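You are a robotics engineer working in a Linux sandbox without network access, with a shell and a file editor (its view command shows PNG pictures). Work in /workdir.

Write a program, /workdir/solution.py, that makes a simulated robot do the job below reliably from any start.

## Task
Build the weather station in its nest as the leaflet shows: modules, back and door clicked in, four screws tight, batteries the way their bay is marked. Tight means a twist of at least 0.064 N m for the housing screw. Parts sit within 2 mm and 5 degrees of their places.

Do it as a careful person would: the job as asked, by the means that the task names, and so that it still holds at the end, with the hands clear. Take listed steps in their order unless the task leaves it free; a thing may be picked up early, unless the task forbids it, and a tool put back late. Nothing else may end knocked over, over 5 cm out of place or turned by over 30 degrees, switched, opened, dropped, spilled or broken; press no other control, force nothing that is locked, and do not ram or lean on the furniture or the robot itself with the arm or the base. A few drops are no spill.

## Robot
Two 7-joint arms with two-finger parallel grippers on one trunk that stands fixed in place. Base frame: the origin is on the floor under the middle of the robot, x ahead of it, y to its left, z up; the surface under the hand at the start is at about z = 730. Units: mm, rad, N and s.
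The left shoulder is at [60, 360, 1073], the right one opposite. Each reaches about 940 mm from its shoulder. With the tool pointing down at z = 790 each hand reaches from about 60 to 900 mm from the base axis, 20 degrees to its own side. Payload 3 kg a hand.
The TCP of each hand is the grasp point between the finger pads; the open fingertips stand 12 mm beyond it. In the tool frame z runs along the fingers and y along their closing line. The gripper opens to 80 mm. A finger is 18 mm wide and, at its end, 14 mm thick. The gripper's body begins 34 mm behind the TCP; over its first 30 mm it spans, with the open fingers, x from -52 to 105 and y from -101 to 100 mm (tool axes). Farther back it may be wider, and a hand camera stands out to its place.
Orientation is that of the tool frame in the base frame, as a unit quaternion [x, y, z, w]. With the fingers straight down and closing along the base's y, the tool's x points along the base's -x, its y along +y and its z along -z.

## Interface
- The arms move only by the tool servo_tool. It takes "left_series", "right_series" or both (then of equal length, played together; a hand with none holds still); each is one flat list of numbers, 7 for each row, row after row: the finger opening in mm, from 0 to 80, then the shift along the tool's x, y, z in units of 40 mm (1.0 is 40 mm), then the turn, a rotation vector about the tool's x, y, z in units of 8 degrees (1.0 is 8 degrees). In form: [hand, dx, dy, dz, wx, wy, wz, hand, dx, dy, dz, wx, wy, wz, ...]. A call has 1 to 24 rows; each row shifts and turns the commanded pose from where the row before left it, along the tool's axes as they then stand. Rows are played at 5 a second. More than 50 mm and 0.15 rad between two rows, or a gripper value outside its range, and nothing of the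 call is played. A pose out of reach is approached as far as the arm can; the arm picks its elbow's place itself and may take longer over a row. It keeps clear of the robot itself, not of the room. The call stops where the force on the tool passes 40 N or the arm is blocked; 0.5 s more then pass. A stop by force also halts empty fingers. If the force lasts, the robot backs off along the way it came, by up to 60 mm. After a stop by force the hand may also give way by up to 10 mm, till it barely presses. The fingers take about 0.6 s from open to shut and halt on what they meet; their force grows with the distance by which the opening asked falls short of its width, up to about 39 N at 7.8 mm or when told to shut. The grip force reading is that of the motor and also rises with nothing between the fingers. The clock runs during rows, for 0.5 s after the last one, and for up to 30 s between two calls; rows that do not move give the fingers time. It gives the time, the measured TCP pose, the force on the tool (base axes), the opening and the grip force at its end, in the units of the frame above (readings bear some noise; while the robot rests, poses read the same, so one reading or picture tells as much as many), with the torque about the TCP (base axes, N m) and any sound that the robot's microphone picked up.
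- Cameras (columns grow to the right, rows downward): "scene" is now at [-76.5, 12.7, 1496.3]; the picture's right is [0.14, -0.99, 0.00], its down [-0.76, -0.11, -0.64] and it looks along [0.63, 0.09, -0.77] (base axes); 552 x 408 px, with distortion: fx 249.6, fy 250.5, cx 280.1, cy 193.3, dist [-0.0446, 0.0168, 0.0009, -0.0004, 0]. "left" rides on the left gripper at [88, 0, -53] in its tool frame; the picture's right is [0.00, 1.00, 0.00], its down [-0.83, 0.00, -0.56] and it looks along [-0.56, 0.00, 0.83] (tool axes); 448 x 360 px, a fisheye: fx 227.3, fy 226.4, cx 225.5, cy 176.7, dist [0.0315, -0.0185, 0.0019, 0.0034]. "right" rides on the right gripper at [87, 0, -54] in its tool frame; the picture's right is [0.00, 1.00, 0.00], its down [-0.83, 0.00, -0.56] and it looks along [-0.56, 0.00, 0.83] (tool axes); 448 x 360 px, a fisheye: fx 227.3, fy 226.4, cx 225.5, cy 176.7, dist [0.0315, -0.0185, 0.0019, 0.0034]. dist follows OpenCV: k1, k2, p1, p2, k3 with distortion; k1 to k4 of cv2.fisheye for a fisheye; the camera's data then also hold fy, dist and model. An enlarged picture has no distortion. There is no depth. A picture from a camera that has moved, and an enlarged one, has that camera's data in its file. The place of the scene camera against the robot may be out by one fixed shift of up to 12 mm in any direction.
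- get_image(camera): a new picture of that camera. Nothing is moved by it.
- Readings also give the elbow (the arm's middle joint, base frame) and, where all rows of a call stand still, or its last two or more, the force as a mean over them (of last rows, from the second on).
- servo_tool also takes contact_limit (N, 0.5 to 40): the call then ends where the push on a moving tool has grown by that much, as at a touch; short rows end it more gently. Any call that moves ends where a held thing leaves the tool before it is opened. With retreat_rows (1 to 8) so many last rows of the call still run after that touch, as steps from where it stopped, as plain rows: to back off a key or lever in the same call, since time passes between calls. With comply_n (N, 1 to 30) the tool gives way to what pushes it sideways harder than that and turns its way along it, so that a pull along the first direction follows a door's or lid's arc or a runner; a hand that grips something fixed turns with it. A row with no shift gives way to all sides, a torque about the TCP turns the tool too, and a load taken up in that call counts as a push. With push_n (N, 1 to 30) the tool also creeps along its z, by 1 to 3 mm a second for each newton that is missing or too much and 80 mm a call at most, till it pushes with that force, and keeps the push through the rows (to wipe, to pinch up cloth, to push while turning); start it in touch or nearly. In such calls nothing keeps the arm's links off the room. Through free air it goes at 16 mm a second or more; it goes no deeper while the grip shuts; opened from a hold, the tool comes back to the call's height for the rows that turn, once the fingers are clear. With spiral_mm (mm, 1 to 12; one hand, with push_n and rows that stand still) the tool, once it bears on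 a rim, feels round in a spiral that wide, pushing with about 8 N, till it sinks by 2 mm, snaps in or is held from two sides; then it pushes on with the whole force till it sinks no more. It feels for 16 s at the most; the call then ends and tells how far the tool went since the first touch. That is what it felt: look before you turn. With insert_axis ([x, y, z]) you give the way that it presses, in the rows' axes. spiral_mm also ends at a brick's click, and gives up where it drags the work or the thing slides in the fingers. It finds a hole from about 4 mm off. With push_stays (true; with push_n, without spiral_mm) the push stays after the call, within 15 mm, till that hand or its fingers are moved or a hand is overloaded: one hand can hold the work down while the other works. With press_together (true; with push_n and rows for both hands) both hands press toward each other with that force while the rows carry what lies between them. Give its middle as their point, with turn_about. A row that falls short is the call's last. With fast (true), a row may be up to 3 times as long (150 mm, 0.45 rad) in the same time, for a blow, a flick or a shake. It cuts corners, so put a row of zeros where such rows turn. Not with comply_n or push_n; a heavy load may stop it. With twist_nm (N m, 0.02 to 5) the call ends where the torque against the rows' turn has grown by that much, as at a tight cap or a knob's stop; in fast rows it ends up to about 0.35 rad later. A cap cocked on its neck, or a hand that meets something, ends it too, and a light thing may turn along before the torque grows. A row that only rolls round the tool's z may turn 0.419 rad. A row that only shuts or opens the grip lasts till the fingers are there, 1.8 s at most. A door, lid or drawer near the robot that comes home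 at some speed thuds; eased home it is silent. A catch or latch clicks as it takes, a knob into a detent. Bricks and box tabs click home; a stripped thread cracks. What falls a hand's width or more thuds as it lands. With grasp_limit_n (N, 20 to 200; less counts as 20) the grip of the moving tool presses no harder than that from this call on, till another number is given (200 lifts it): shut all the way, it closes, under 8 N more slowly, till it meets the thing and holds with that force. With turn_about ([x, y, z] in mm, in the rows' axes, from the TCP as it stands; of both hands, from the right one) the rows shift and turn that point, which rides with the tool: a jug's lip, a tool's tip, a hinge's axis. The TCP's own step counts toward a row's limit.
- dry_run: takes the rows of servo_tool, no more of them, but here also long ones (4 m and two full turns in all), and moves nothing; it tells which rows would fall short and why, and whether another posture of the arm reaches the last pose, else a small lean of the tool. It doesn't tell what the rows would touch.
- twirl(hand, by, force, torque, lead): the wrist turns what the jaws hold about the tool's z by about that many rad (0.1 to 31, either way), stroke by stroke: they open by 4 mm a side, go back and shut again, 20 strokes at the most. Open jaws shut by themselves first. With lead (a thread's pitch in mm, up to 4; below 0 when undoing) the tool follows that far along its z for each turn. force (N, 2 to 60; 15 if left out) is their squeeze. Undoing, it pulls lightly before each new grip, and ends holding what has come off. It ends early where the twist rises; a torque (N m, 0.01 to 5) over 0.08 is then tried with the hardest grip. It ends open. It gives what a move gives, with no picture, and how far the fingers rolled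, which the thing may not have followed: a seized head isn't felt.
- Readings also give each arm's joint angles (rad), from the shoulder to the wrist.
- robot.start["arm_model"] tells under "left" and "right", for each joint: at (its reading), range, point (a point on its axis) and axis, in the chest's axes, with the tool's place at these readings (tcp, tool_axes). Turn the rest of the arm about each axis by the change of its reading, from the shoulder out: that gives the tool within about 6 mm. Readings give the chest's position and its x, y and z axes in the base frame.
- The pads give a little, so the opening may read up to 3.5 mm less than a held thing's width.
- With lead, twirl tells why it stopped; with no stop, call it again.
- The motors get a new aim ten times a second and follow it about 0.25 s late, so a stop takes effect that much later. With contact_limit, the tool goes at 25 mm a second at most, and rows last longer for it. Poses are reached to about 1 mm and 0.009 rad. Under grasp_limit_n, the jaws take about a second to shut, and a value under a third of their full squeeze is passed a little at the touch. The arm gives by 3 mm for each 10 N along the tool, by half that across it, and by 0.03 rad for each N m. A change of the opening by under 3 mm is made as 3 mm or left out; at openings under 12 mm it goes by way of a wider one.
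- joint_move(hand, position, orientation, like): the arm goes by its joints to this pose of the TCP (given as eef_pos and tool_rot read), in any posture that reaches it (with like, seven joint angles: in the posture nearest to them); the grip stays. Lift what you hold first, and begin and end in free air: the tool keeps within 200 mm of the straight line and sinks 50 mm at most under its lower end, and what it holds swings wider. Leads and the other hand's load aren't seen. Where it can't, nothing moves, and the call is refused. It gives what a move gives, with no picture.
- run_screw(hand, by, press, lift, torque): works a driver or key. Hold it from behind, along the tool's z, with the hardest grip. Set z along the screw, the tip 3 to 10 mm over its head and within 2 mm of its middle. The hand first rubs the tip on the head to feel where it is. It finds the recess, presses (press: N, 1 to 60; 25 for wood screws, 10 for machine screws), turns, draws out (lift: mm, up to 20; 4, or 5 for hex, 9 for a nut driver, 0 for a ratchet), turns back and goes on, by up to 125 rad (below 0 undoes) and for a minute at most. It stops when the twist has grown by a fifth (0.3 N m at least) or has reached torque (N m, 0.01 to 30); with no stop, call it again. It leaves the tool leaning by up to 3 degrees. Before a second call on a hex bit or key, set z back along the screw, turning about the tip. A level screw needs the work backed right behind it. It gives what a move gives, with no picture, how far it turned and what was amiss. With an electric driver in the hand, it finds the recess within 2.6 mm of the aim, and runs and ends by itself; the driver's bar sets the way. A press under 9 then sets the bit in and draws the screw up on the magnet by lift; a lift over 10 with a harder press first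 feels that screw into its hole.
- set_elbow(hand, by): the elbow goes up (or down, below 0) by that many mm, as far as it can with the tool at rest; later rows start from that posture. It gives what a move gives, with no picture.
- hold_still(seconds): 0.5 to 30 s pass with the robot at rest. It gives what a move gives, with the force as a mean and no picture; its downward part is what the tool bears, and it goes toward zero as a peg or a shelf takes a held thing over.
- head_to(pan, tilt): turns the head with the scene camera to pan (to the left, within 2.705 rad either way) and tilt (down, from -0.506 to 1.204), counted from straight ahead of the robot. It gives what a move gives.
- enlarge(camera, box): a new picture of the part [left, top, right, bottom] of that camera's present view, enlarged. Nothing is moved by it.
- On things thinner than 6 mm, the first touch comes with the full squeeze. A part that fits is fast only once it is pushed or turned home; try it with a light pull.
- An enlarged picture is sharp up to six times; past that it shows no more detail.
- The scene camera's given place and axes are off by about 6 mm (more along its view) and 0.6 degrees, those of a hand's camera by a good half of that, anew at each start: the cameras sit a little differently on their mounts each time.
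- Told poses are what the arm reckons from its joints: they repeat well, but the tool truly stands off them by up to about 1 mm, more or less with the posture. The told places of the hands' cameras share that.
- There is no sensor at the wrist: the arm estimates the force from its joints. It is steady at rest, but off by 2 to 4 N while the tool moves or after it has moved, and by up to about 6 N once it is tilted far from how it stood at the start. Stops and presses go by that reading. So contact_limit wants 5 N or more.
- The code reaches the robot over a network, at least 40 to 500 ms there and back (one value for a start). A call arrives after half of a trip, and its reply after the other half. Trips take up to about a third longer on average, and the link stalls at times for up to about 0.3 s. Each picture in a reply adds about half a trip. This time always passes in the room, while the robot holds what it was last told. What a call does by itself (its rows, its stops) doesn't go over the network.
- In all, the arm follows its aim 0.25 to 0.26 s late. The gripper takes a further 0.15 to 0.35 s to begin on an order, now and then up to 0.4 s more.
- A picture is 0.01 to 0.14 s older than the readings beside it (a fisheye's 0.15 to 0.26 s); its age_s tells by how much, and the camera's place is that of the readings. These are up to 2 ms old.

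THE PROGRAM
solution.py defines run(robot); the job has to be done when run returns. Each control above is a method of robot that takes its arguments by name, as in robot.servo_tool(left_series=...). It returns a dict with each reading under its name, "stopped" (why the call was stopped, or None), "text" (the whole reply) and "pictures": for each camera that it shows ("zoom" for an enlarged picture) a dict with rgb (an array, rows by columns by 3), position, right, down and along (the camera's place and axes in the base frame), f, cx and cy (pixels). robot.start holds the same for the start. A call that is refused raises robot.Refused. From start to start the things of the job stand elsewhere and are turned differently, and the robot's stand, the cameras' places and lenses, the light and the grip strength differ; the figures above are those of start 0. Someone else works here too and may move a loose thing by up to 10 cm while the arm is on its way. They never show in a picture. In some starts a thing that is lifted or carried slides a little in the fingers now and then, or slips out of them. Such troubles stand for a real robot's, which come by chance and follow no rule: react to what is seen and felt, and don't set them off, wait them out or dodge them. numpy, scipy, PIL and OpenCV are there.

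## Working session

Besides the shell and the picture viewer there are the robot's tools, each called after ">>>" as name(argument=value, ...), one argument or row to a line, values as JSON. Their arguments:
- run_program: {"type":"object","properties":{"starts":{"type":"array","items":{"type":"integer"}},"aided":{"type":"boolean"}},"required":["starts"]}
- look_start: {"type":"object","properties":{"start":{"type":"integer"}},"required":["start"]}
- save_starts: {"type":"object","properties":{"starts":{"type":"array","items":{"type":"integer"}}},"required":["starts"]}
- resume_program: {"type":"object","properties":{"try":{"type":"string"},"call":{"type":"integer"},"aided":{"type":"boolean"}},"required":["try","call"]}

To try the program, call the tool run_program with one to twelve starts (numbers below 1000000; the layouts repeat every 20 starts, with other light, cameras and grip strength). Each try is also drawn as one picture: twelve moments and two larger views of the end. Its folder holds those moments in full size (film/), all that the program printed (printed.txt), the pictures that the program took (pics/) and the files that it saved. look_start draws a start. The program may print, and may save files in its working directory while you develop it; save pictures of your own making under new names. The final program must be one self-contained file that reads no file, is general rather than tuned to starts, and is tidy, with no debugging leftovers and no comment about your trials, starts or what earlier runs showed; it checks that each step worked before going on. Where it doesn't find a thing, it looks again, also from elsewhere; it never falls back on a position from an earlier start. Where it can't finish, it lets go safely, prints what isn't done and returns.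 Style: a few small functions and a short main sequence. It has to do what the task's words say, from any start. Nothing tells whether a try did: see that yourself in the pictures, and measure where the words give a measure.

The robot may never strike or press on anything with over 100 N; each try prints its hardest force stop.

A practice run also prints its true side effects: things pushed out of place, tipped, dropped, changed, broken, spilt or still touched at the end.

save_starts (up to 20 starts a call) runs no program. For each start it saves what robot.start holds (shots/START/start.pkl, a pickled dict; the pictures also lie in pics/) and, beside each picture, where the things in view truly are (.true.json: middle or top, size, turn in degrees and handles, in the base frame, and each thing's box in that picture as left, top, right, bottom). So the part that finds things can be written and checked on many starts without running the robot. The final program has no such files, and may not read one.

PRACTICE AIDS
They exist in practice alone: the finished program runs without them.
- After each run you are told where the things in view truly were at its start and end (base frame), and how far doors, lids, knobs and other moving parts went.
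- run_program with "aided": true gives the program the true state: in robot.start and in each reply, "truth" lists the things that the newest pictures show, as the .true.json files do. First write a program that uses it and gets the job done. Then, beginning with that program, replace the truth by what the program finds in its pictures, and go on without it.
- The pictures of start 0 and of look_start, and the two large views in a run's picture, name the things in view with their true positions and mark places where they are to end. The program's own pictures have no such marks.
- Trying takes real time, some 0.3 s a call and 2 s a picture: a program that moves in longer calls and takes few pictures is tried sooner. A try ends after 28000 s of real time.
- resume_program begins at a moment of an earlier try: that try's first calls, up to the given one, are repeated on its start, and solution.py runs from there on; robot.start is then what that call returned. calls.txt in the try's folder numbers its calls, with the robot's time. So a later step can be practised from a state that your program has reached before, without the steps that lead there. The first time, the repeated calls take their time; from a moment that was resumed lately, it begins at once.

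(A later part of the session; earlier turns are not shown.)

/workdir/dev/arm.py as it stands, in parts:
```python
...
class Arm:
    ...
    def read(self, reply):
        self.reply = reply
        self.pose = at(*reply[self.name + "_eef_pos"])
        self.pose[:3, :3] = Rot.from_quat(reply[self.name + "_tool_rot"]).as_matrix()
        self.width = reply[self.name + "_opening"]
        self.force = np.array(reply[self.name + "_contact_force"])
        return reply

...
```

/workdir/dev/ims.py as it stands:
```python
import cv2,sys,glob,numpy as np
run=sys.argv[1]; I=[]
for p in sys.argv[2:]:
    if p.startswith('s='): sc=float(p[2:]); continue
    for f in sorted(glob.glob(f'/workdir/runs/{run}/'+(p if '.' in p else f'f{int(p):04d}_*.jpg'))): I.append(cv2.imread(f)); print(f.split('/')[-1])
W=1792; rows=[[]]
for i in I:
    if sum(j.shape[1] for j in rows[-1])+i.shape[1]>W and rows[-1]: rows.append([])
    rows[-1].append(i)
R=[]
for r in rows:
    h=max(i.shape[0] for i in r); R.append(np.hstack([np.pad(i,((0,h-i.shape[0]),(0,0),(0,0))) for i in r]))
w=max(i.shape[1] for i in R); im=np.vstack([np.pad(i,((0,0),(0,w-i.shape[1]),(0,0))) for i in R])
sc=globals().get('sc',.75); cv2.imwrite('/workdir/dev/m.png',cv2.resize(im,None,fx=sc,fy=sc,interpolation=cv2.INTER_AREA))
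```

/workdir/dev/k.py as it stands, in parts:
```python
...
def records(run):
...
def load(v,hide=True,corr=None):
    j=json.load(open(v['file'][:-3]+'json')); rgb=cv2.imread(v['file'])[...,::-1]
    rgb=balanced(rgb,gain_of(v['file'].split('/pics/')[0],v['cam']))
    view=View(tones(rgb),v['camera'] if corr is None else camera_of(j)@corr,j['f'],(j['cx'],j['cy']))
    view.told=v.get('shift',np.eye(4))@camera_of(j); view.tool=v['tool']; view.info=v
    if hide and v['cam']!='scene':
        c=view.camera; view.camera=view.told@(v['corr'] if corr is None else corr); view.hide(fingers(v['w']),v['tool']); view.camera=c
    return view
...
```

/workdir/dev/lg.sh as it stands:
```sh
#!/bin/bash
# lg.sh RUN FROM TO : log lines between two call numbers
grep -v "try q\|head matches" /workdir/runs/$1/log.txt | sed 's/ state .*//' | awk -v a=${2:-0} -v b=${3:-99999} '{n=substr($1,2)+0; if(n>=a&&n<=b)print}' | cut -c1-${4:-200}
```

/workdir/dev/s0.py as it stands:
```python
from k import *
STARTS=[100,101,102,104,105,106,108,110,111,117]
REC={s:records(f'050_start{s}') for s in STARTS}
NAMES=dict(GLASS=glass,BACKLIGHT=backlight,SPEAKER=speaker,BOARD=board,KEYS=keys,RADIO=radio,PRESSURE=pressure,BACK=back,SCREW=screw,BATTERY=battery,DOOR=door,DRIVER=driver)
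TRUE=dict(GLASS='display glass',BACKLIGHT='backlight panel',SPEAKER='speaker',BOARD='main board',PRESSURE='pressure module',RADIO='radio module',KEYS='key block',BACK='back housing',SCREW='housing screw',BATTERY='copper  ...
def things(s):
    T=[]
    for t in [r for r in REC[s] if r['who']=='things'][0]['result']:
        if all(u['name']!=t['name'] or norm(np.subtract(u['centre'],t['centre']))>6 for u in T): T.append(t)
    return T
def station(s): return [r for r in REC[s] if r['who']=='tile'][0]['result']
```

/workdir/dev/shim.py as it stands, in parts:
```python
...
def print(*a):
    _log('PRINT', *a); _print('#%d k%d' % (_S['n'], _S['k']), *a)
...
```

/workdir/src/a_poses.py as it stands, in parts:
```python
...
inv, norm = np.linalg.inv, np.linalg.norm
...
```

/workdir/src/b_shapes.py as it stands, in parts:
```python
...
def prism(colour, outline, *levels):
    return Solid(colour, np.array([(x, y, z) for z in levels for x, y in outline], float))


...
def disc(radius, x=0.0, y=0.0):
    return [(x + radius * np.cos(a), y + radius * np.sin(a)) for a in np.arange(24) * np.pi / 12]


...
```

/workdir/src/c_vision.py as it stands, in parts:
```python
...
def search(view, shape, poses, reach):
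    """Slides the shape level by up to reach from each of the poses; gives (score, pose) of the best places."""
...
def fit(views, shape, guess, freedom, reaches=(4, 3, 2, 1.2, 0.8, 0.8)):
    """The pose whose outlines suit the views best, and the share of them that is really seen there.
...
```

View /workdir/dev/m.png

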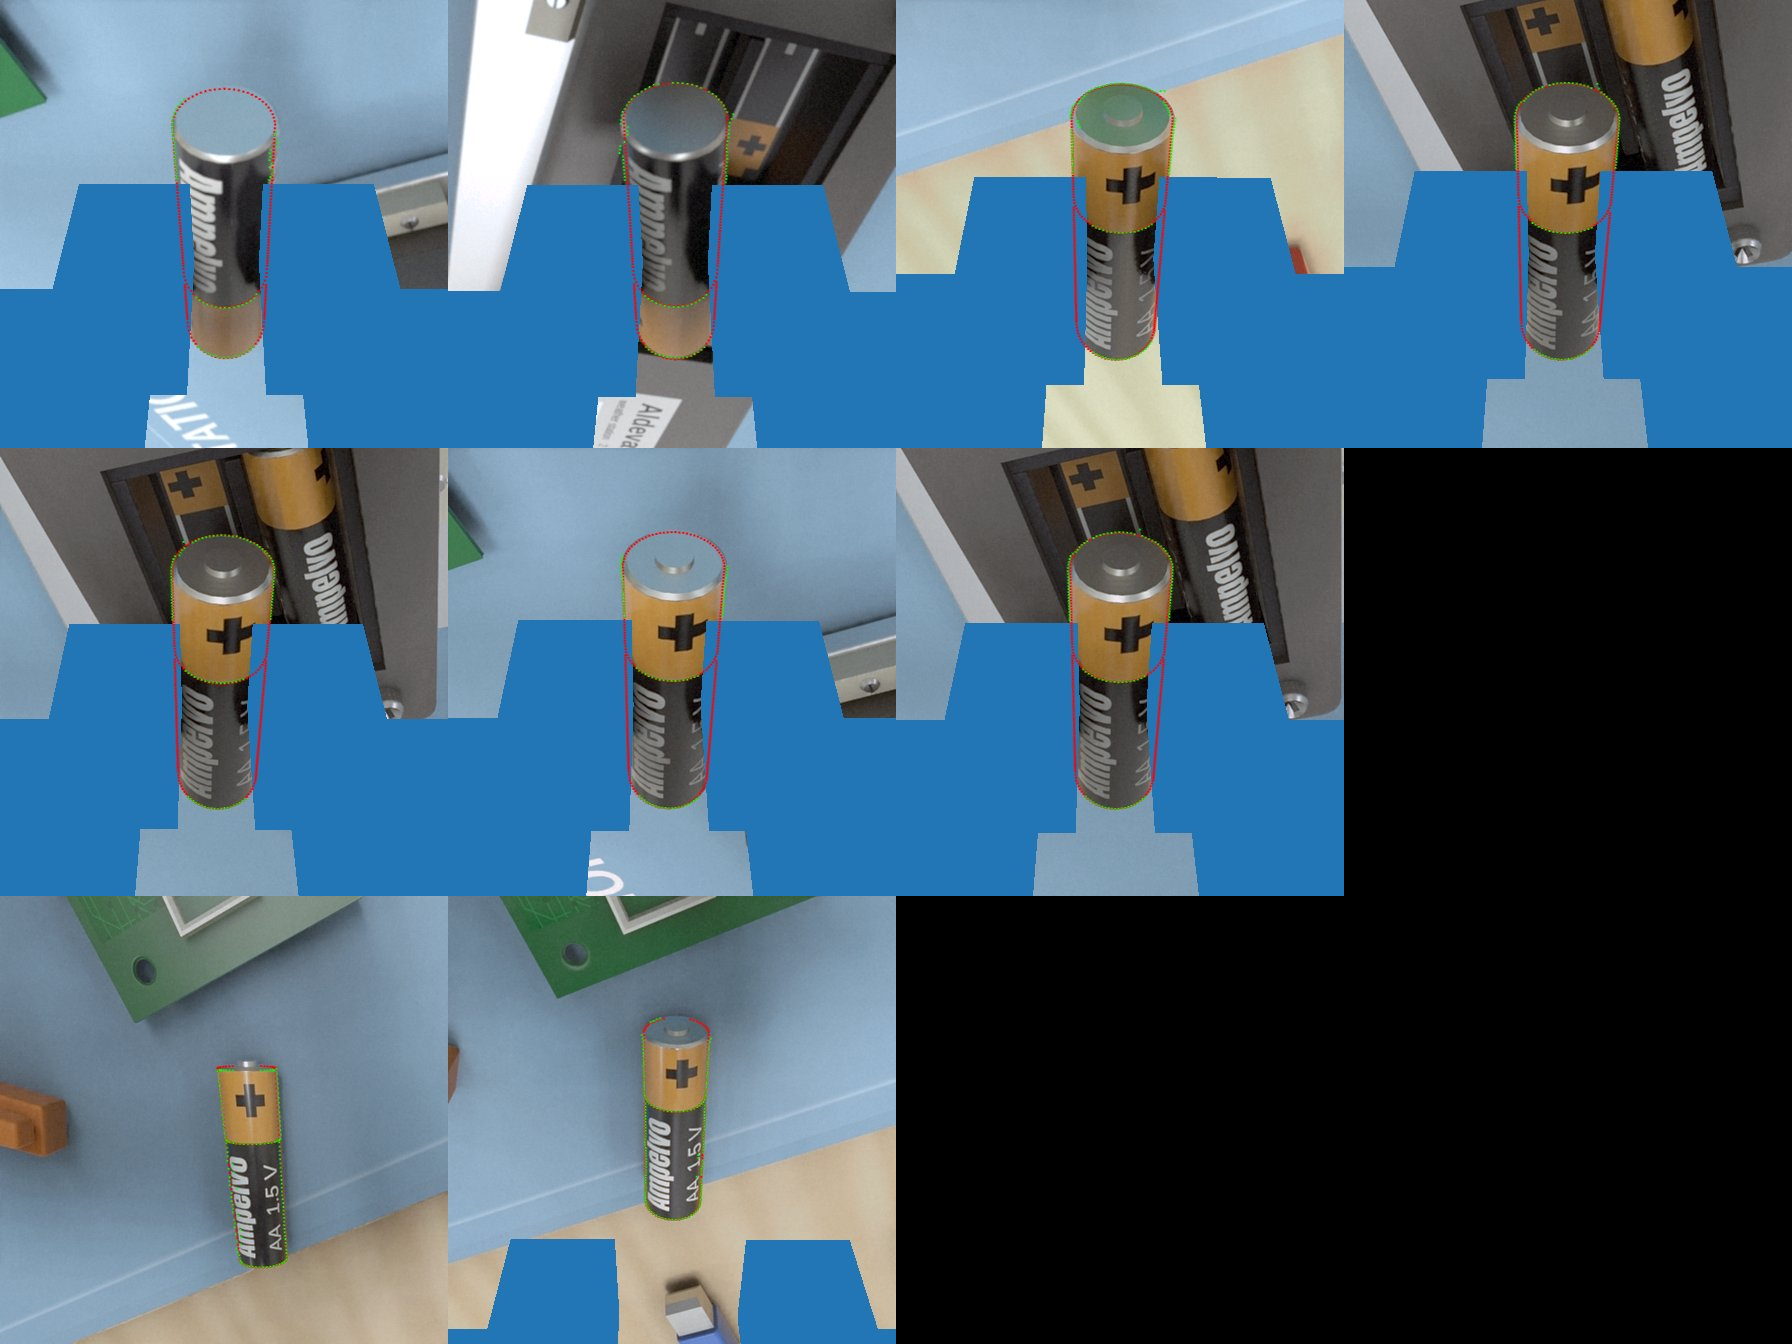

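```bash
cd /workdir && cat > dev/u1.py <<'EOF'
import re,glob,collections,numpy as np
np.set_printoptions(precision=2,suppress=True)
D=collections.defaultdict(list)
def vec(s): return np.array(s.split(),float)
for f in sorted(glob.glob('/workdir/runs/05[123]_*/log.txt')):
    cur=None
    for l in open(f):
        m=re.search(r'gripped (\w+) (.*) (fit|pass|shift) w ([\d.]+) slip \[(.*?)\] \[(.*?)\]',l)
        if m: cur=(m[2],m[3]); s0=np.r_[vec(m[5]),vec(m[6])]; k=0; continue
        m=re.search(r'    slip \[(.*?)\] \[(.*?)\]',l)
        if m and cur:
            D[cur+(min(k,2),)].append(np.r_[vec(m[1]),vec(m[2])]-s0); k+=1
for k in sorted(D):
    a=np.array(D[k]); med=np.median(a,0)
    print(k,len(a),'median',med,'mad',1.5*np.median(abs(a-med),0))
EOF
python3 dev/u1.py; cat dev/s7.py | head -60
```

```text
('back', 'fit', 0) 15 median [ 0.1 -0.1 -0.1  0.   0.1  0.1] mad [0.3  0.15 0.3  0.15 0.15 0.3 ]
('back', 'fit', 1) 15 median [ 0.  -0.2 -0.1  0.   0.2  0.1] mad [0.45 0.15 0.15 0.15 0.15 0.3 ]
('backlight', 'fit', 0) 12 median [-0.05 -0.05 -0.1   0.   -0.1  -0.1 ] mad [0.45 0.15 0.15 0.   0.15 0.15]
('backlight', 'fit', 1) 12 median [ 0.   -0.05 -0.1  -0.1   0.   -0.1 ] mad [0.38 0.23 0.15 0.15 0.15 0.15]
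('battery', 'fit', 0) 4 median [ 0.4   0.1  -0.05  0.    0.15  0.  ] mad [0.   0.38 0.38 0.   0.52 0.3 ]
('battery', 'fit', 1) 4 median [ 0.8   0.25 -0.3   0.    0.15  0.25] mad [0.23 0.3  0.23 0.   0.38 0.07]
('battery', 'fit', 2) 6 median [ 1.75  0.4  -0.95  0.1   0.5   0.15] mad [0.22 0.   0.15 0.   0.   0.08]
('battery', 'shift', 0) 2 median [ 0.1  -0.05  0.25  0.    0.15 -0.5 ] mad [0.3  0.23 0.68 0.15 2.17 0.  ]
('display glass', 'fit', 0) 13 median [0.1 0.  0.3 0.  0.  0. ] mad [0.15 0.15 0.15 0.15 0.15 0.45]
('display glass', 'fit', 1) 12 median [ 0.15  0.05 -0.15 -0.05  0.2   0.2 ] mad [0.3  0.23 0.3  0.15 0.23 0.45]
('key block', 'fit', 0) 14 median [-0.2   0.    0.1  -0.05 -0.35  0.15] mad [0.15 0.15 0.22 0.08 0.9  0.08]
('key block', 'fit', 1) 13 median [-0.2  0.   0.1 -0.2  1.   0.3] mad [0.3  0.15 0.15 0.15 1.2  0.15]
('main board', 'fit', 0) 12 median [-0.    0.   -0.05  0.   -0.1   0.  ] mad [0.6  0.08 0.22 0.15 0.15 0.3 ]
('main board', 'fit', 1) 12 median [-0.   -0.1  -0.15  0.1  -0.05  0.  ] mad [0.68 0.22 0.23 0.15 0.22 0.23]
('pressure module', 'fit', 0) 10 median [ 0.    0.05 -0.1   0.    0.7   0.  ] mad [0.15 0.15 0.45 0.   0.53 0.15]
('pressure module', 'fit', 1) 6 median [ 0.    0.05 -0.3   0.    0.4   0.1 ] mad [0.   0.3  0.22 0.08 0.22 0.08]
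('pressure module', 'pass', 0) 3 median [-0.2  0.  -0.4 -0.1  0.7  0.1] mad [0.45 0.   0.   0.   0.45 0.  ]
('pressure module', 'shift', 0) 3 median [-0.1  0.  -0.3  0.  -0.1  0.1] mad [0.15 0.   0.3  0.   0.   0.15]
('radio module', 'fit', 0) 14 median [-0.05  0.   -0.1   0.    0.05  0.  ] mad [0.15 0.15 0.38 0.08 0.3  0.15]
('radio module', 'fit', 1) 10 median [ 0.   0.  -0.2  0.  -0.2  0. ] mad [0.15 0.23 0.23 0.   0.15 0.15]
('radio module', 'shift', 0) 3 median [-0.2  0.  -0.3  0.   0.1 -0.1] mad [0.15 0.   0.   0.   0.6  0.  ]
('screw', 'fit', 0) 44 median [ 0.    0.   -0.35  0.    0.05  0.  ] mad [0.07 0.15 0.6  0.   1.28 0.  ]
('screw', 'fit', 1) 16 median [ 0.1   0.05 -0.1   0.    0.25  0.  ] mad [0.15 0.3  0.45 0.15 1.05 0.  ]
('screw', 'fit', 2) 22 median [0.2 0.3 0.4 0.  1.5 0. ] mad [0.15 0.3  0.75 0.15 1.65 0.  ]
('screw', 'pass', 0) 34 median [0. 0. 0. 0. 0. 0.] mad [0. 0. 0. 0. 0. 0.]
('screw', 'shift', 0) 12 median [ 0.   -0.05 -0.6   0.   -0.1  -0.1 ] mad [0.15 0.08 1.05 0.   0.68 0.15]
('screwdriver', 'fit', 0) 19 median [ 1.4 -0.1 -0.6 -0.2 -1.1  0. ] mad [0.3  0.15 0.3  0.15 0.75 0.  ]
('screwdriver', 'fit', 1) 19 median [ 1.4 -0.1 -0.2 -0.1 -0.9  0. ] mad [0.75 0.15 0.9  0.45 0.75 0.  ]
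('screwdriver', 'fit', 2) 165 median [ 1.2 -0.1  0.  -0.2  0.9 -0.1] mad [0.9  0.15 1.35 0.3  1.95 0.15]
('screwdriver', 'pass', 0) 20 median [-0.1   0.    0.15  0.    0.15 -0.1 ] mad [0.3  0.3  0.23 0.   0.75 0.3 ]
('speaker', 'fit', 0) 12 median [ 0.   -0.05 -0.2   0.   -0.4   0.  ] mad [0.15 0.3  0.38 0.   0.52 0.  ]
('speaker', 'fit', 1) 12 median [ 0.05  0.   -0.1   0.    0.05  0.  ] mad [0.23 0.45 0.15 0.15 0.22 0.  ]
('speaker', 'fit', 2) 8 median [ 0.05  0.2  -0.1  -0.25 -0.05  0.  ] mad [0.07 0.3  0.68 0.15 0.52 0.  ]
from s0 import *
for name in sys.argv[1].split(','):
    R=pickle.load(open(f's5_{name}.pkl','rb')); part=NAMES[name]; rad=extent(part.shape)[1]; tol=25 if rad>45 else 16 if rad>12 else 7
    for kind in ('tile','over'):
        o='%-9s %s'%(name,kind)
        for rn,f in dict(a0=lambda m:m['sc']*m['q']**.5,a2=lambda m:m['sc']*m['q']**.5*(.15+m['al']**2),a1=lambda m:m['sc']*m['q']**.5*m['al']).items():
            X=[]
            for key in sorted({(m['s'],m['i'] if kind=='over' else 0) for m in R if m['kind']==kind}):
                M=[m for m in R if m['kind']==kind and m['s']==key[0] and (kind=='tile' or m['i']==key[1])]
                F=sorted([m for m in M if m['d']>rad+8],key=f)[::-1]; n=len([t for t in things(key[0]) if TRUE[name] in t['name']]) or 1
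                groups=[[m for m in M if m['d']<tol and m['k']==k] for k in range(n)] if kind=='tile' else [[m for m in M if m['own'] and m['d']<tol]]
                for g in groups:
                    t=max(map(f,g),default=0); X.append((sum(f(m)>t for m in F),t/(f(F[0]) if F else .01),t,key[0],F[0]['rel'] if F else np.zeros(2)))
            if not X: continue
            w=min(X,key=lambda x:x[1]); o+=' | %s ranks%s r%.2f T%.2f'%(rn,sorted(int(x[0]) for x in X if x[0])[-8:],w[1],min(x[2] for x in X))
        print(o,w[3],w[4].round())
```

```bash
cd /workdir/dev && cat > u2.py <<'EOF'
exec(open('/workdir/dev/k.py').read())
R=[r for run in ('053_start211','053_start219','053_start209','053_start207') for r in records(run) if r['name']=='BATTERY' and r['who'] in('take','check_load')]
print([(r['run'][-3:],r['n'],r['who']) for r in R])
for r in R: r['V']=[load(v) for v in r['views']]
for rad,lo,mid,hi in [(6.85,-24.8,7.7,23.3),(7.0,-24.8,7.7,23.3),(7.1,-24.8,7.7,23.3),(7.2,-24.8,7.7,23.3),(7.1,-25,7.7,23.6),(7.1,-24.6,7.7,23.1)]:
    S=[prism("black", disc(rad), lo, mid), prism("copper", disc(rad), mid, hi), prism("mirror", disc(2.7), hi, 25.3)]
    print('---',rad,lo,mid,hi); first=None
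    for r in R:
        if r['who']=='take':
            p,q=fit(r['V'],S,r['result'][0],np.array([3,3,2,1.5,1.5,4])); t=min([t for t in r['truth'] if 'copper battery' in t['name']],key=lambda t:norm(np.array(t['centre'])-p[:3,3]))
            print(r['n'],'take q%.2f'%q,p[:3,3]-t['centre'],end='  ||  '); first=None
        elif r['n'] in (1006,1008,1073,1076,1182,1184):
            if first is None: first=r['guess']
            p=first
            for _ in range(6): p,q=fit(r['V'],S,p,np.array([0.4,0.2,1.2,0.4,2,0.6]))
            print(r['n'],'hand q%.2f'%q,(p-first)[:3,3],end=' | ')
        if r['n'] in (1008,1076,1184,1226): print()
    print()
EOF
python3 u2.py
```

```text
[('211', 952, 'take'), ('211', 967, 'check_load'), ('211', 993, 'take'), ('211', 1006, 'check_load'), ('211', 1008, 'check_load'), ('211', 1061, 'take'), ('211', 1073, 'check_load'), ('211', 1076, 'check_load'), ('211', 1086, 'check_load'), ('211', 1096, 'check_load'), ('211', 1106, 'check_load'), ('211', 1116, 'check_load'), ('211', 1126, 'check_load'), ('211', 1136, 'check_load'), ('211', 1170, 'take'), ('211', 1182, 'check_load'), ('211', 1184, 'check_load'), ('211', 1226, 'take'), ('211', 1240, 'check_load'), ('211', 1265, 'take'), ('209', 1226, 'take'), ('209', 1238, 'check_load'), ('209', 1241, 'check_load')]Traceback (most recent call last):
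  File "/workdir/dev/u2.py", line 4, in <module>
    for r in R: r['V']=[load(v) for v in r['views']]
                        ~~~~^^^
  File "<string>", line 24, in load
TypeError: 'NoneType' object is not subscriptable
```

```bash
cd /workdir/dev && sed -i "s/^for r in R: r\['V'\]=.*/R=[r for r in R if all(v['file'] for v in r['views'])]\nfor r in R: r['V']=[load(v) for v in r['views']]/; s/1182,1184):/1182,1184,1238,1241):/" u2.py && python3 u2.py | tail -n +2; ls /workdir/runs/053_start211/pics | wc -l; grep -c enlarge /workdir/runs/053_start211/calls.txt
```

```text
--- 6.85 -24.8 7.7 23.3
952 take q0.61 [-0.35 -0.1   0.15]  ||  993 take q0.67 [ 0.16 -0.05 -0.21]  ||  1006 hand q0.60 [ 0.21 -0.07 -0.74] | 1008 hand q0.82 [ 2.33  0.07 -2.2 ] | 
1061 take q0.86 [-0.14  0.18  0.67]  ||  1073 hand q0.86 [ 1.07  0.48 -0.47] | 1076 hand q0.94 [ 1.79  0.46 -1.06] | 
1170 take q0.85 [-0.3  -0.87  0.69]  ||  1182 hand q0.66 [ 1.68  0.44 -0.7 ] | 1184 hand q0.95 [ 1.84  0.41 -0.84] | 
1226 take q0.43 [-0.32  2.39  1.73]  ||  
1265 take q0.86 [ 0.1  -0.1   0.18]  ||  
--- 7.0 -24.8 7.7 23.3
952 take q0.62 [-0.33  0.   -0.2 ]  ||  993 take q0.65 [ 0.19 -0.03 -0.45]  ||  1006 hand q0.62 [ 0.4   0.02 -0.72] | 1008 hand q0.83 [ 1.56  0.06 -1.56] | 
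1061 take q0.88 [-0.18  0.12  0.32]  ||  1073 hand q0.88 [0.12 0.5  0.39] | 1076 hand q0.96 [ 0.92  0.49 -0.27] | 
1170 take q0.78 [-0.26 -0.81  0.31]  ||  1182 hand q0.65 [0.87 0.48 0.04] | 1184 hand q0.93 [ 1.    0.43 -0.07] | 
1226 take q0.40 [-0.73  2.4   1.41]  ||  
1265 take q0.88 [ 0.11 -0.01 -0.2 ]  ||  
--- 7.1 -24.8 7.7 23.3
952 take q0.61 [-0.3   0.04 -0.38]  ||  993 take q0.63 [ 0.19 -0.02 -0.65]  ||  1006 hand q0.63 [ 0.05  0.04 -0.37] | 1008 hand q0.84 [ 0.99  0.06 -1.09] | 
1061 take q0.78 [-0.23  0.08  0.07]  ||  1073 hand q0.87 [-0.49  0.52  0.95] | 1076 hand q0.95 [0.25 0.51 0.32] | 
1170 take q0.67 [-0.19 -0.76  0.03]  ||  1182 hand q0.66 [0.22 0.5  0.62] | 1184 hand q0.94 [0.35 0.46 0.52] | 
1226 take q0.39 [-0.71  2.36  1.27]  ||  
1265 take q0.89 [ 0.13  0.12 -0.58]  ||  
--- 7.2 -24.8 7.7 23.3
952 take q0.58 [-0.25  0.04 -0.51]  ||  993 take q0.58 [ 0.15 -0.01 -0.77]  ||  1006 hand q0.65 [-0.53  0.03  0.12] | 1008 hand q0.82 [ 0.32  0.06 -0.54] | 
1061 take q0.72 [-0.3   0.05 -0.17]  ||  1073 hand q0.87 [-1.11  0.54  1.5 ] | 1076 hand q0.93 [-0.42  0.53  0.92] | 
1170 take q0.58 [-0.15 -0.69 -0.28]  ||  1182 hand q0.66 [-0.42  0.52  1.19] | 1184 hand q0.96 [-0.33  0.49  1.12] | 
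1226 take q0.38 [-0.7   2.29  1.2 ]  ||  
1265 take q0.70 [ 0.12  0.25 -1.11]  ||  
--- 7.1 -25 7.7 23.6
952 take q0.59 [-0.29  0.18 -0.75]  ||  993 take q0.59 [ 0.36  0.09 -1.34]  ||  1006 hand q0.64 [-0.16  0.04 -0.28] | 1008 hand q0.83 [ 0.79  0.06 -0.99] | 
1061 take q0.74 [-0.19  0.17  0.09]  ||  1073 hand q0.86 [-1.09  0.54  1.38] | 1076 hand q0.93 [-0.3   0.52  0.72] | 
1170 take q0.67 [-0.23 -0.84  0.03]  ||  1182 hand q0.64 [0.13 0.51 0.72] | 1184 hand q0.94 [-0.22  0.48  0.92] | 
1226 take q0.39 [-0.71  2.13  1.12]  ||  
1265 take q0.86 [ 0.14 -0.1  -0.36]  ||  
--- 7.1 -24.6 7.7 23.1
952 take q0.60 [-0.32 -0.11 -0.06]  ||  993 take q0.60 [ 0.07 -0.13 -0.28]  ||  1006 hand q0.63 [ 0.25  0.04 -0.47] | 1008 hand q0.82 [ 1.15  0.06 -1.16] | 
1061 take q0.81 [-0.31 -0.06 -0.05]  ||  1073 hand q0.86 [-0.1   0.51  0.65] | 1076 hand q0.95 [0.62 0.5  0.04] | 
1170 take q0.70 [-0.13 -0.63 -0.04]  ||  1182 hand q0.66 [0.28 0.49 0.53] | 1184 hand q0.96 [0.7  0.45 0.24] | 
1226 take q0.39 [-0.74  2.55  1.44]  ||  
1265 take q0.92 [ 0.12  0.13 -0.45]  ||  
576
282
```

```bash
cd /workdir && dev/lg.sh 053_start207 640 900 170 | grep -v "roll 2\|stopped in row 2\|locate BACK" | head -90
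```

```text
#644 1116s     servo_tool left  [599.8, 180.2, 794.3] F [-1.8, -1.5, 0.8] T [-0.14, 0.04, 0.12] 
#647 1123s MOUNT 11 screw
#660 1147s   hand matches 0.32[505.  11.] 0.21[505. 112.] 0.16[505. 130.] 0.15[511.  86.]
#664 1153s   identify left SCREW s0.32 q0.71 [500.7   4.8 738.9] lean[-62.2  48.3] yaw142.2 TRUE d=[-0.5 -0.  -0.5] yaw174.0 tilt80
#668 1160s  TAKE screw pass right pitch 0 placer left twist 32 stretch 496 open 13
#674 1174s   fit take SCREW q0.62 moved [0.1 0.  0.1] [-0.2  0.  -0.3] [500.7   4.8 739.1] lean[-62.1  48.8] yaw141.8 TRUE d=[-0.4  0.  -0.4] yaw174.0 tilt80
#678 1180s   lower right left 17.0 err [ 0.5 -0.4 17.5] [ 0.3 -0.  -0.3] [500.    2.9 767. ] lean[ 0.3 -0. ] yaw52 F [2.5, 0.8, 3.2]
#678 1180s PRINT Trying again: the fingers have no room at the screw.
#679 1182s MOUNT 11 screw
#682 1191s   hand matches 0.32[505.  10.] 0.22[504. 107.] 0.22[504. 123.] 0.14[449.  19.]
#686 1198s   identify left SCREW s0.32 q0.70 [500.5   5.  739.8] lean[-61.4  49.1] yaw141.1 TRUE d=[-0.6  0.2  0.3] yaw174.0 tilt80
#688 1204s  TAKE screw shift left pitch 0 placer None twist 46 stretch 491 open 16
#693 1212s   fit take SCREW q0.59 moved [-0.1 -0.2 -0.9] [-1.   0.9 -0.7] [500.3   4.8 739. ] lean[-61.9  50.7] yaw140.4 TRUE d=[-0.7 -0.1 -0.6] yaw174.0 tilt80
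#701 1224s   lower left left 0.2 err [-0.2 -0.2  0.2] [ 0.2 -0.2  0.3] [505.1  10.7 750.4] lean[ 0.2 -0.2] yaw-129 F [-0.6, -1.5, 2.8]
#702 1226s   gripped left screw shift w 5.9 slip [ 0.1 -0.   0.2] [ 0.  -1.6 -0. ]
#704 1227s   fit check_load SCREW q0.22 moved [-0.2  0.  -1.4] [-0.   1.9 -0.1]
#704 1227s     slip [ 0.   0.  -1.1] [-0.   0.3 -0.1] w 5.9 TRUE d=[-1.1 -0.2  0.7] yaw173.0 tilt81
#705 1229s     servo_tool left  [547.8, -33.2, 805.0] F [-2.9, -0.5, 0.2] T [-0.19, -0.31, 0.08] stopped in row 3 (left hand): the held thing left the tool; the commanded
#705 1229s PRINT Trying again: the left hand was stopped: stopped in row 3 (left hand): the held thing left the tool; the commanded pose is now the measured one.
#706 1231s MOUNT 11 screw
#709 1240s   hand matches 0.34[508. -25.] 0.31[514. -16.] 0.22[507. -28.] 0.16[529.  89.]
#713 1249s   identify right SCREW s0.34 q0.28 [510.9 -13.1 755.6] lean[ 70.4 -35.8] yaw-27.1 TRUE d=[-7.7 -5.1 16.1] yaw156.0 tilt80
#717 1255s   identify right SCREW s0.31 q0.77 [519.4  -8.5 739.5] lean[ 68.3 -46.2] yaw-34.3 TRUE d=[-0.  -0.1 -0.5] yaw156.0 tilt80
#721 1262s  TAKE screw pass left pitch 0 placer right twist 41 stretch 514 open 13
#728 1278s   fit take SCREW q0.42 moved [-1.2 -0.3 -3. ] [0.1 0.1 0.3] [518.2  -8.8 736.5] lean[ 68.6 -45.8] yaw-34.1 TRUE d=[-1.2 -0.4 -3.5] yaw156.0 tilt80
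#736 1290s   lower left left 3.2 err [-0.1 -0.5  3.3] [ 0.1  0.1 -0.2] [519.2  -7.6 750.3] lean[0.1 0.1] yaw-124 F [-1.5, 1.0, 0.5]
#736 1290s PRINT Trying again: the fingers have no room at the screw.
#737 1292s MOUNT 11 screw
#740 1301s   hand matches 0.41[515. -16.] 0.26[512. -20.] 0.15[569. -37.] 0.14[530.  90.]
#744 1309s   identify right SCREW s0.41 q0.75 [519.6  -8.8 739.8] lean[ 68.6 -46.3] yaw-34.0 TRUE d=[ 0.2 -0.3 -0.2] yaw156.0 tilt80
#746 1315s  TAKE screw shift right pitch 0 placer None twist 26 stretch 496 open 16
#751 1325s   fit take SCREW q0.68 moved [-0.1  0.1 -0.1] [ 0.5 -0.4  0.4] [519.5  -8.6 739.8] lean[ 69.4 -46.1] yaw-33.5 TRUE d=[ 0.1 -0.2 -0.3] yaw156.0 tilt80
#758 1335s   lower right left -0.3 err [ 0.   0.3 -0.3] [0.  0.4 0.2] [515.1 -15.  750.4] lean[0.  0.4] yaw57 F [0.3, 0.6, 0.8]
#759 1337s   gripped right screw shift w 5.9 slip [ 0.2  0.  -0.3] [-0.  -0.8 -0. ]
#761 1338s   fit check_load SCREW q0.45 moved [-0.1 -0.   0.1] [0.  2.1 0. ]
#761 1338s     slip [ 0.2 -0.  -0.2] [0.  1.3 0. ] w 5.9 TRUE d=[ 0.1 -0.8 -0.9] yaw154.0 tilt80
#768 1350s   lower right left 1.0 err [ 0.3 -0.   1. ] [-0.1  0.1  0. ] [467.9 225.1 750.3] lean[1.2 0.3] yaw100 F [-0.1, 0.8, 3.3]
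#774 1363s   hand matches 0.27[467. 225.] 0.24[505. 133.] 0.23[505. 153.] 0.23[505. 207.]
#778 1371s   identify left SCREW s0.27 q0.66 [465.5 233.  739.3] lean[78.7 14.9] yaw10.4 TRUE d=[-1.  -0.7 -0.4] yaw-161.0 tilt80
#783 1384s  TAKE screw pass left pitch 0 placer right twist 17 stretch 356 open 13
#790 1399s   fit take SCREW q0.42 moved [ 0.2  0.8 -2.7] [ 0.9  0.  -1.8] [465.9 233.9 736.6] lean[80.  12.5] yaw8.7 TRUE d=[-0.8  0.1 -3.1] yaw-161.0 tilt80
#799 1413s   lower left left 3.0 err [-1.   0.1  3.2] [ 0.2  0.  -0.1] [464.6 235.9 750.4] lean[0.2 0. ] yaw-81 F [-1.5, -0.5, 1.4]
#799 1413s PRINT Trying again: the fingers have no room at the screw.
#800 1415s MOUNT 11 screw
#802 1418s   hand matches 0.24[467. 225.] 0.23[506. 207.] 0.22[505. 171.] 0.21[505. 188.]
#806 1426s   identify left SCREW s0.24 q0.63 [465.8 233.2 739.5] lean[78.  13.3] yaw8.9 TRUE d=[-0.9 -0.6  0. ] yaw-161.0 tilt80
#808 1431s  TAKE screw shift left pitch 0 placer None twist 17 stretch 360 open 16
#813 1440s   fit take SCREW q0.51 moved [ 0.   0.4 -3.8] [ 0.7  0.  -0.8] [465.9 233.6 735.9] lean[78.9 12.3] yaw8.2 TRUE d=[-0.9 -0.2 -3.7] yaw-161.0 tilt80
#822 1453s   lower left left 3.2 err [0.  0.3 3.2] [-0.2 -0.  -0.2] [467.1 226.1 750.3] lean[-0.2 -0. ] yaw-81 F [-1.5, 0.6, -0.3]
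#823 1454s   gripped left screw shift w 5.9 slip [-0.3  0.   3.3] [-0.  1. -0.]
#825 1456s   fit check_load SCREW q0.36 moved [-0.3 -0.2 -3.7] [ 0.  -0.  -0.1]
#825 1456s     slip [-0.6 -0.2 -0.4] [ 0.   1.  -0.1] w 5.9 TRUE d=[-0.6 -0.1 -0.2] yaw-160.0 tilt80
#833 1469s   lower left left 2.9 err [0.5 0.7 2.8] [ 0.1 -0.1  0.1] [617.1 -99.4 750.2] lean[-1.  -0.2] yaw-84 F [-2.1, -0.6, 0.9]
#838 1482s   hand matches 0.50[ 618. -100.] 0.18[ 618. -105.] 0.15[673.   4.] 0.15[653. -17.]
#842 1490s   identify right SCREW s0.50 q0.75 [616.6 -92.1 738.7] lean[80.   9.8] yaw7.1 TRUE d=[-0.5 -0.9 -1. ] yaw-164.0 tilt80
#846 1497s  TAKE screw pass left pitch 0 placer right twist 1 stretch 638 open 13
#853 1514s   fit take SCREW q0.37 moved [-0.5 -0.2 -4.5] [0.7 0.1 1. ] [616.  -92.2 734.3] lean[80.5 11.3] yaw8.2 TRUE d=[-0.9 -1.1 -5.5] yaw-164.0 tilt80
#861 1526s   lower left left 5.2 err [ 0.  -0.3  5.4] [-0.2 -0.  -0. ] [615.7 -90.6 750.2] lean[-0.2 -0. ] yaw-82 F [-0.3, -3.2, 3.1]
#861 1526s PRINT Trying again: the fingers have no room at the screw.
#862 1528s MOUNT 11 screw
#865 1538s   hand matches 0.51[ 617. -100.] 0.18[ 618. -105.] 0.14[653. -16.] 0.14[633.  16.]
#869 1546s   identify right SCREW s0.51 q0.76 [616.  -92.2 739.9] lean[80.2 10.1] yaw7.1 TRUE d=[-1.  -1.   0.2] yaw-164.0 tilt80
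#871 1551s  TAKE screw shift right pitch 0 placer None twist 27 stretch 539 open 16
#876 1560s   fit take SCREW q0.68 moved [ 0.3  0.1 -0.7] [ 1.2  0.  -0.8] [616.5 -92.1 739.4] lean[81.4  9.1] yaw6.4 TRUE d=[-0.7 -0.9 -0.5] yaw-164.0 tilt80
#883 1570s   lower right left 0.1 err [-0.  -0.5  0.1] [ 0.2  0.  -0. ] [ 617.3 -100.5  750.6] lean[0.2 0. ] yaw96 F [0.0, 0.9, 1.4]
#884 1572s   gripped right screw shift w 5.9 slip [ 0.1 -0.  -0.1] [ 0.  -1.5 -0. ]
#886 1574s   fit check_load SCREW q0.42 moved [-0.  -0.1 -0.5] [-0.  -0.5 -0.1]
#886 1574s     slip [ 0.  -0.1 -0.6] [-0.  -1.9 -0.1] w 5.9 TRUE d=[ 0.1 -1.6  0.4] yaw-169.0 tilt83
#894 1586s   lower right left 3.1 err [ 0.1 -0.3  3.4] [-0.  -0.   0.1] [ 616.9 -100.7  750.5] lean[-1.9  0.7] yaw70 F [1.1, 1.1, 4.1]
#898 1592s   hand matches 0.51[ 616. -101.] 0.22[ 614. -105.] 0.16[673.   5.] 0.15[633.  16.]
```

```bash
cd /workdir && python3 dev/ims.py 053_start207 664 674 728 751 790 813 853 876 s=1
```

```text
f0664_identify_SCREW.jpg
f0674_take_SCREW.jpg
f0728_take_SCREW.jpg
f0751_take_SCREW.jpg
f0790_take_SCREW.jpg
f0813_take_SCREW.jpg
f0853_take_SCREW.jpg
f0876_take_SCREW.jpg
```

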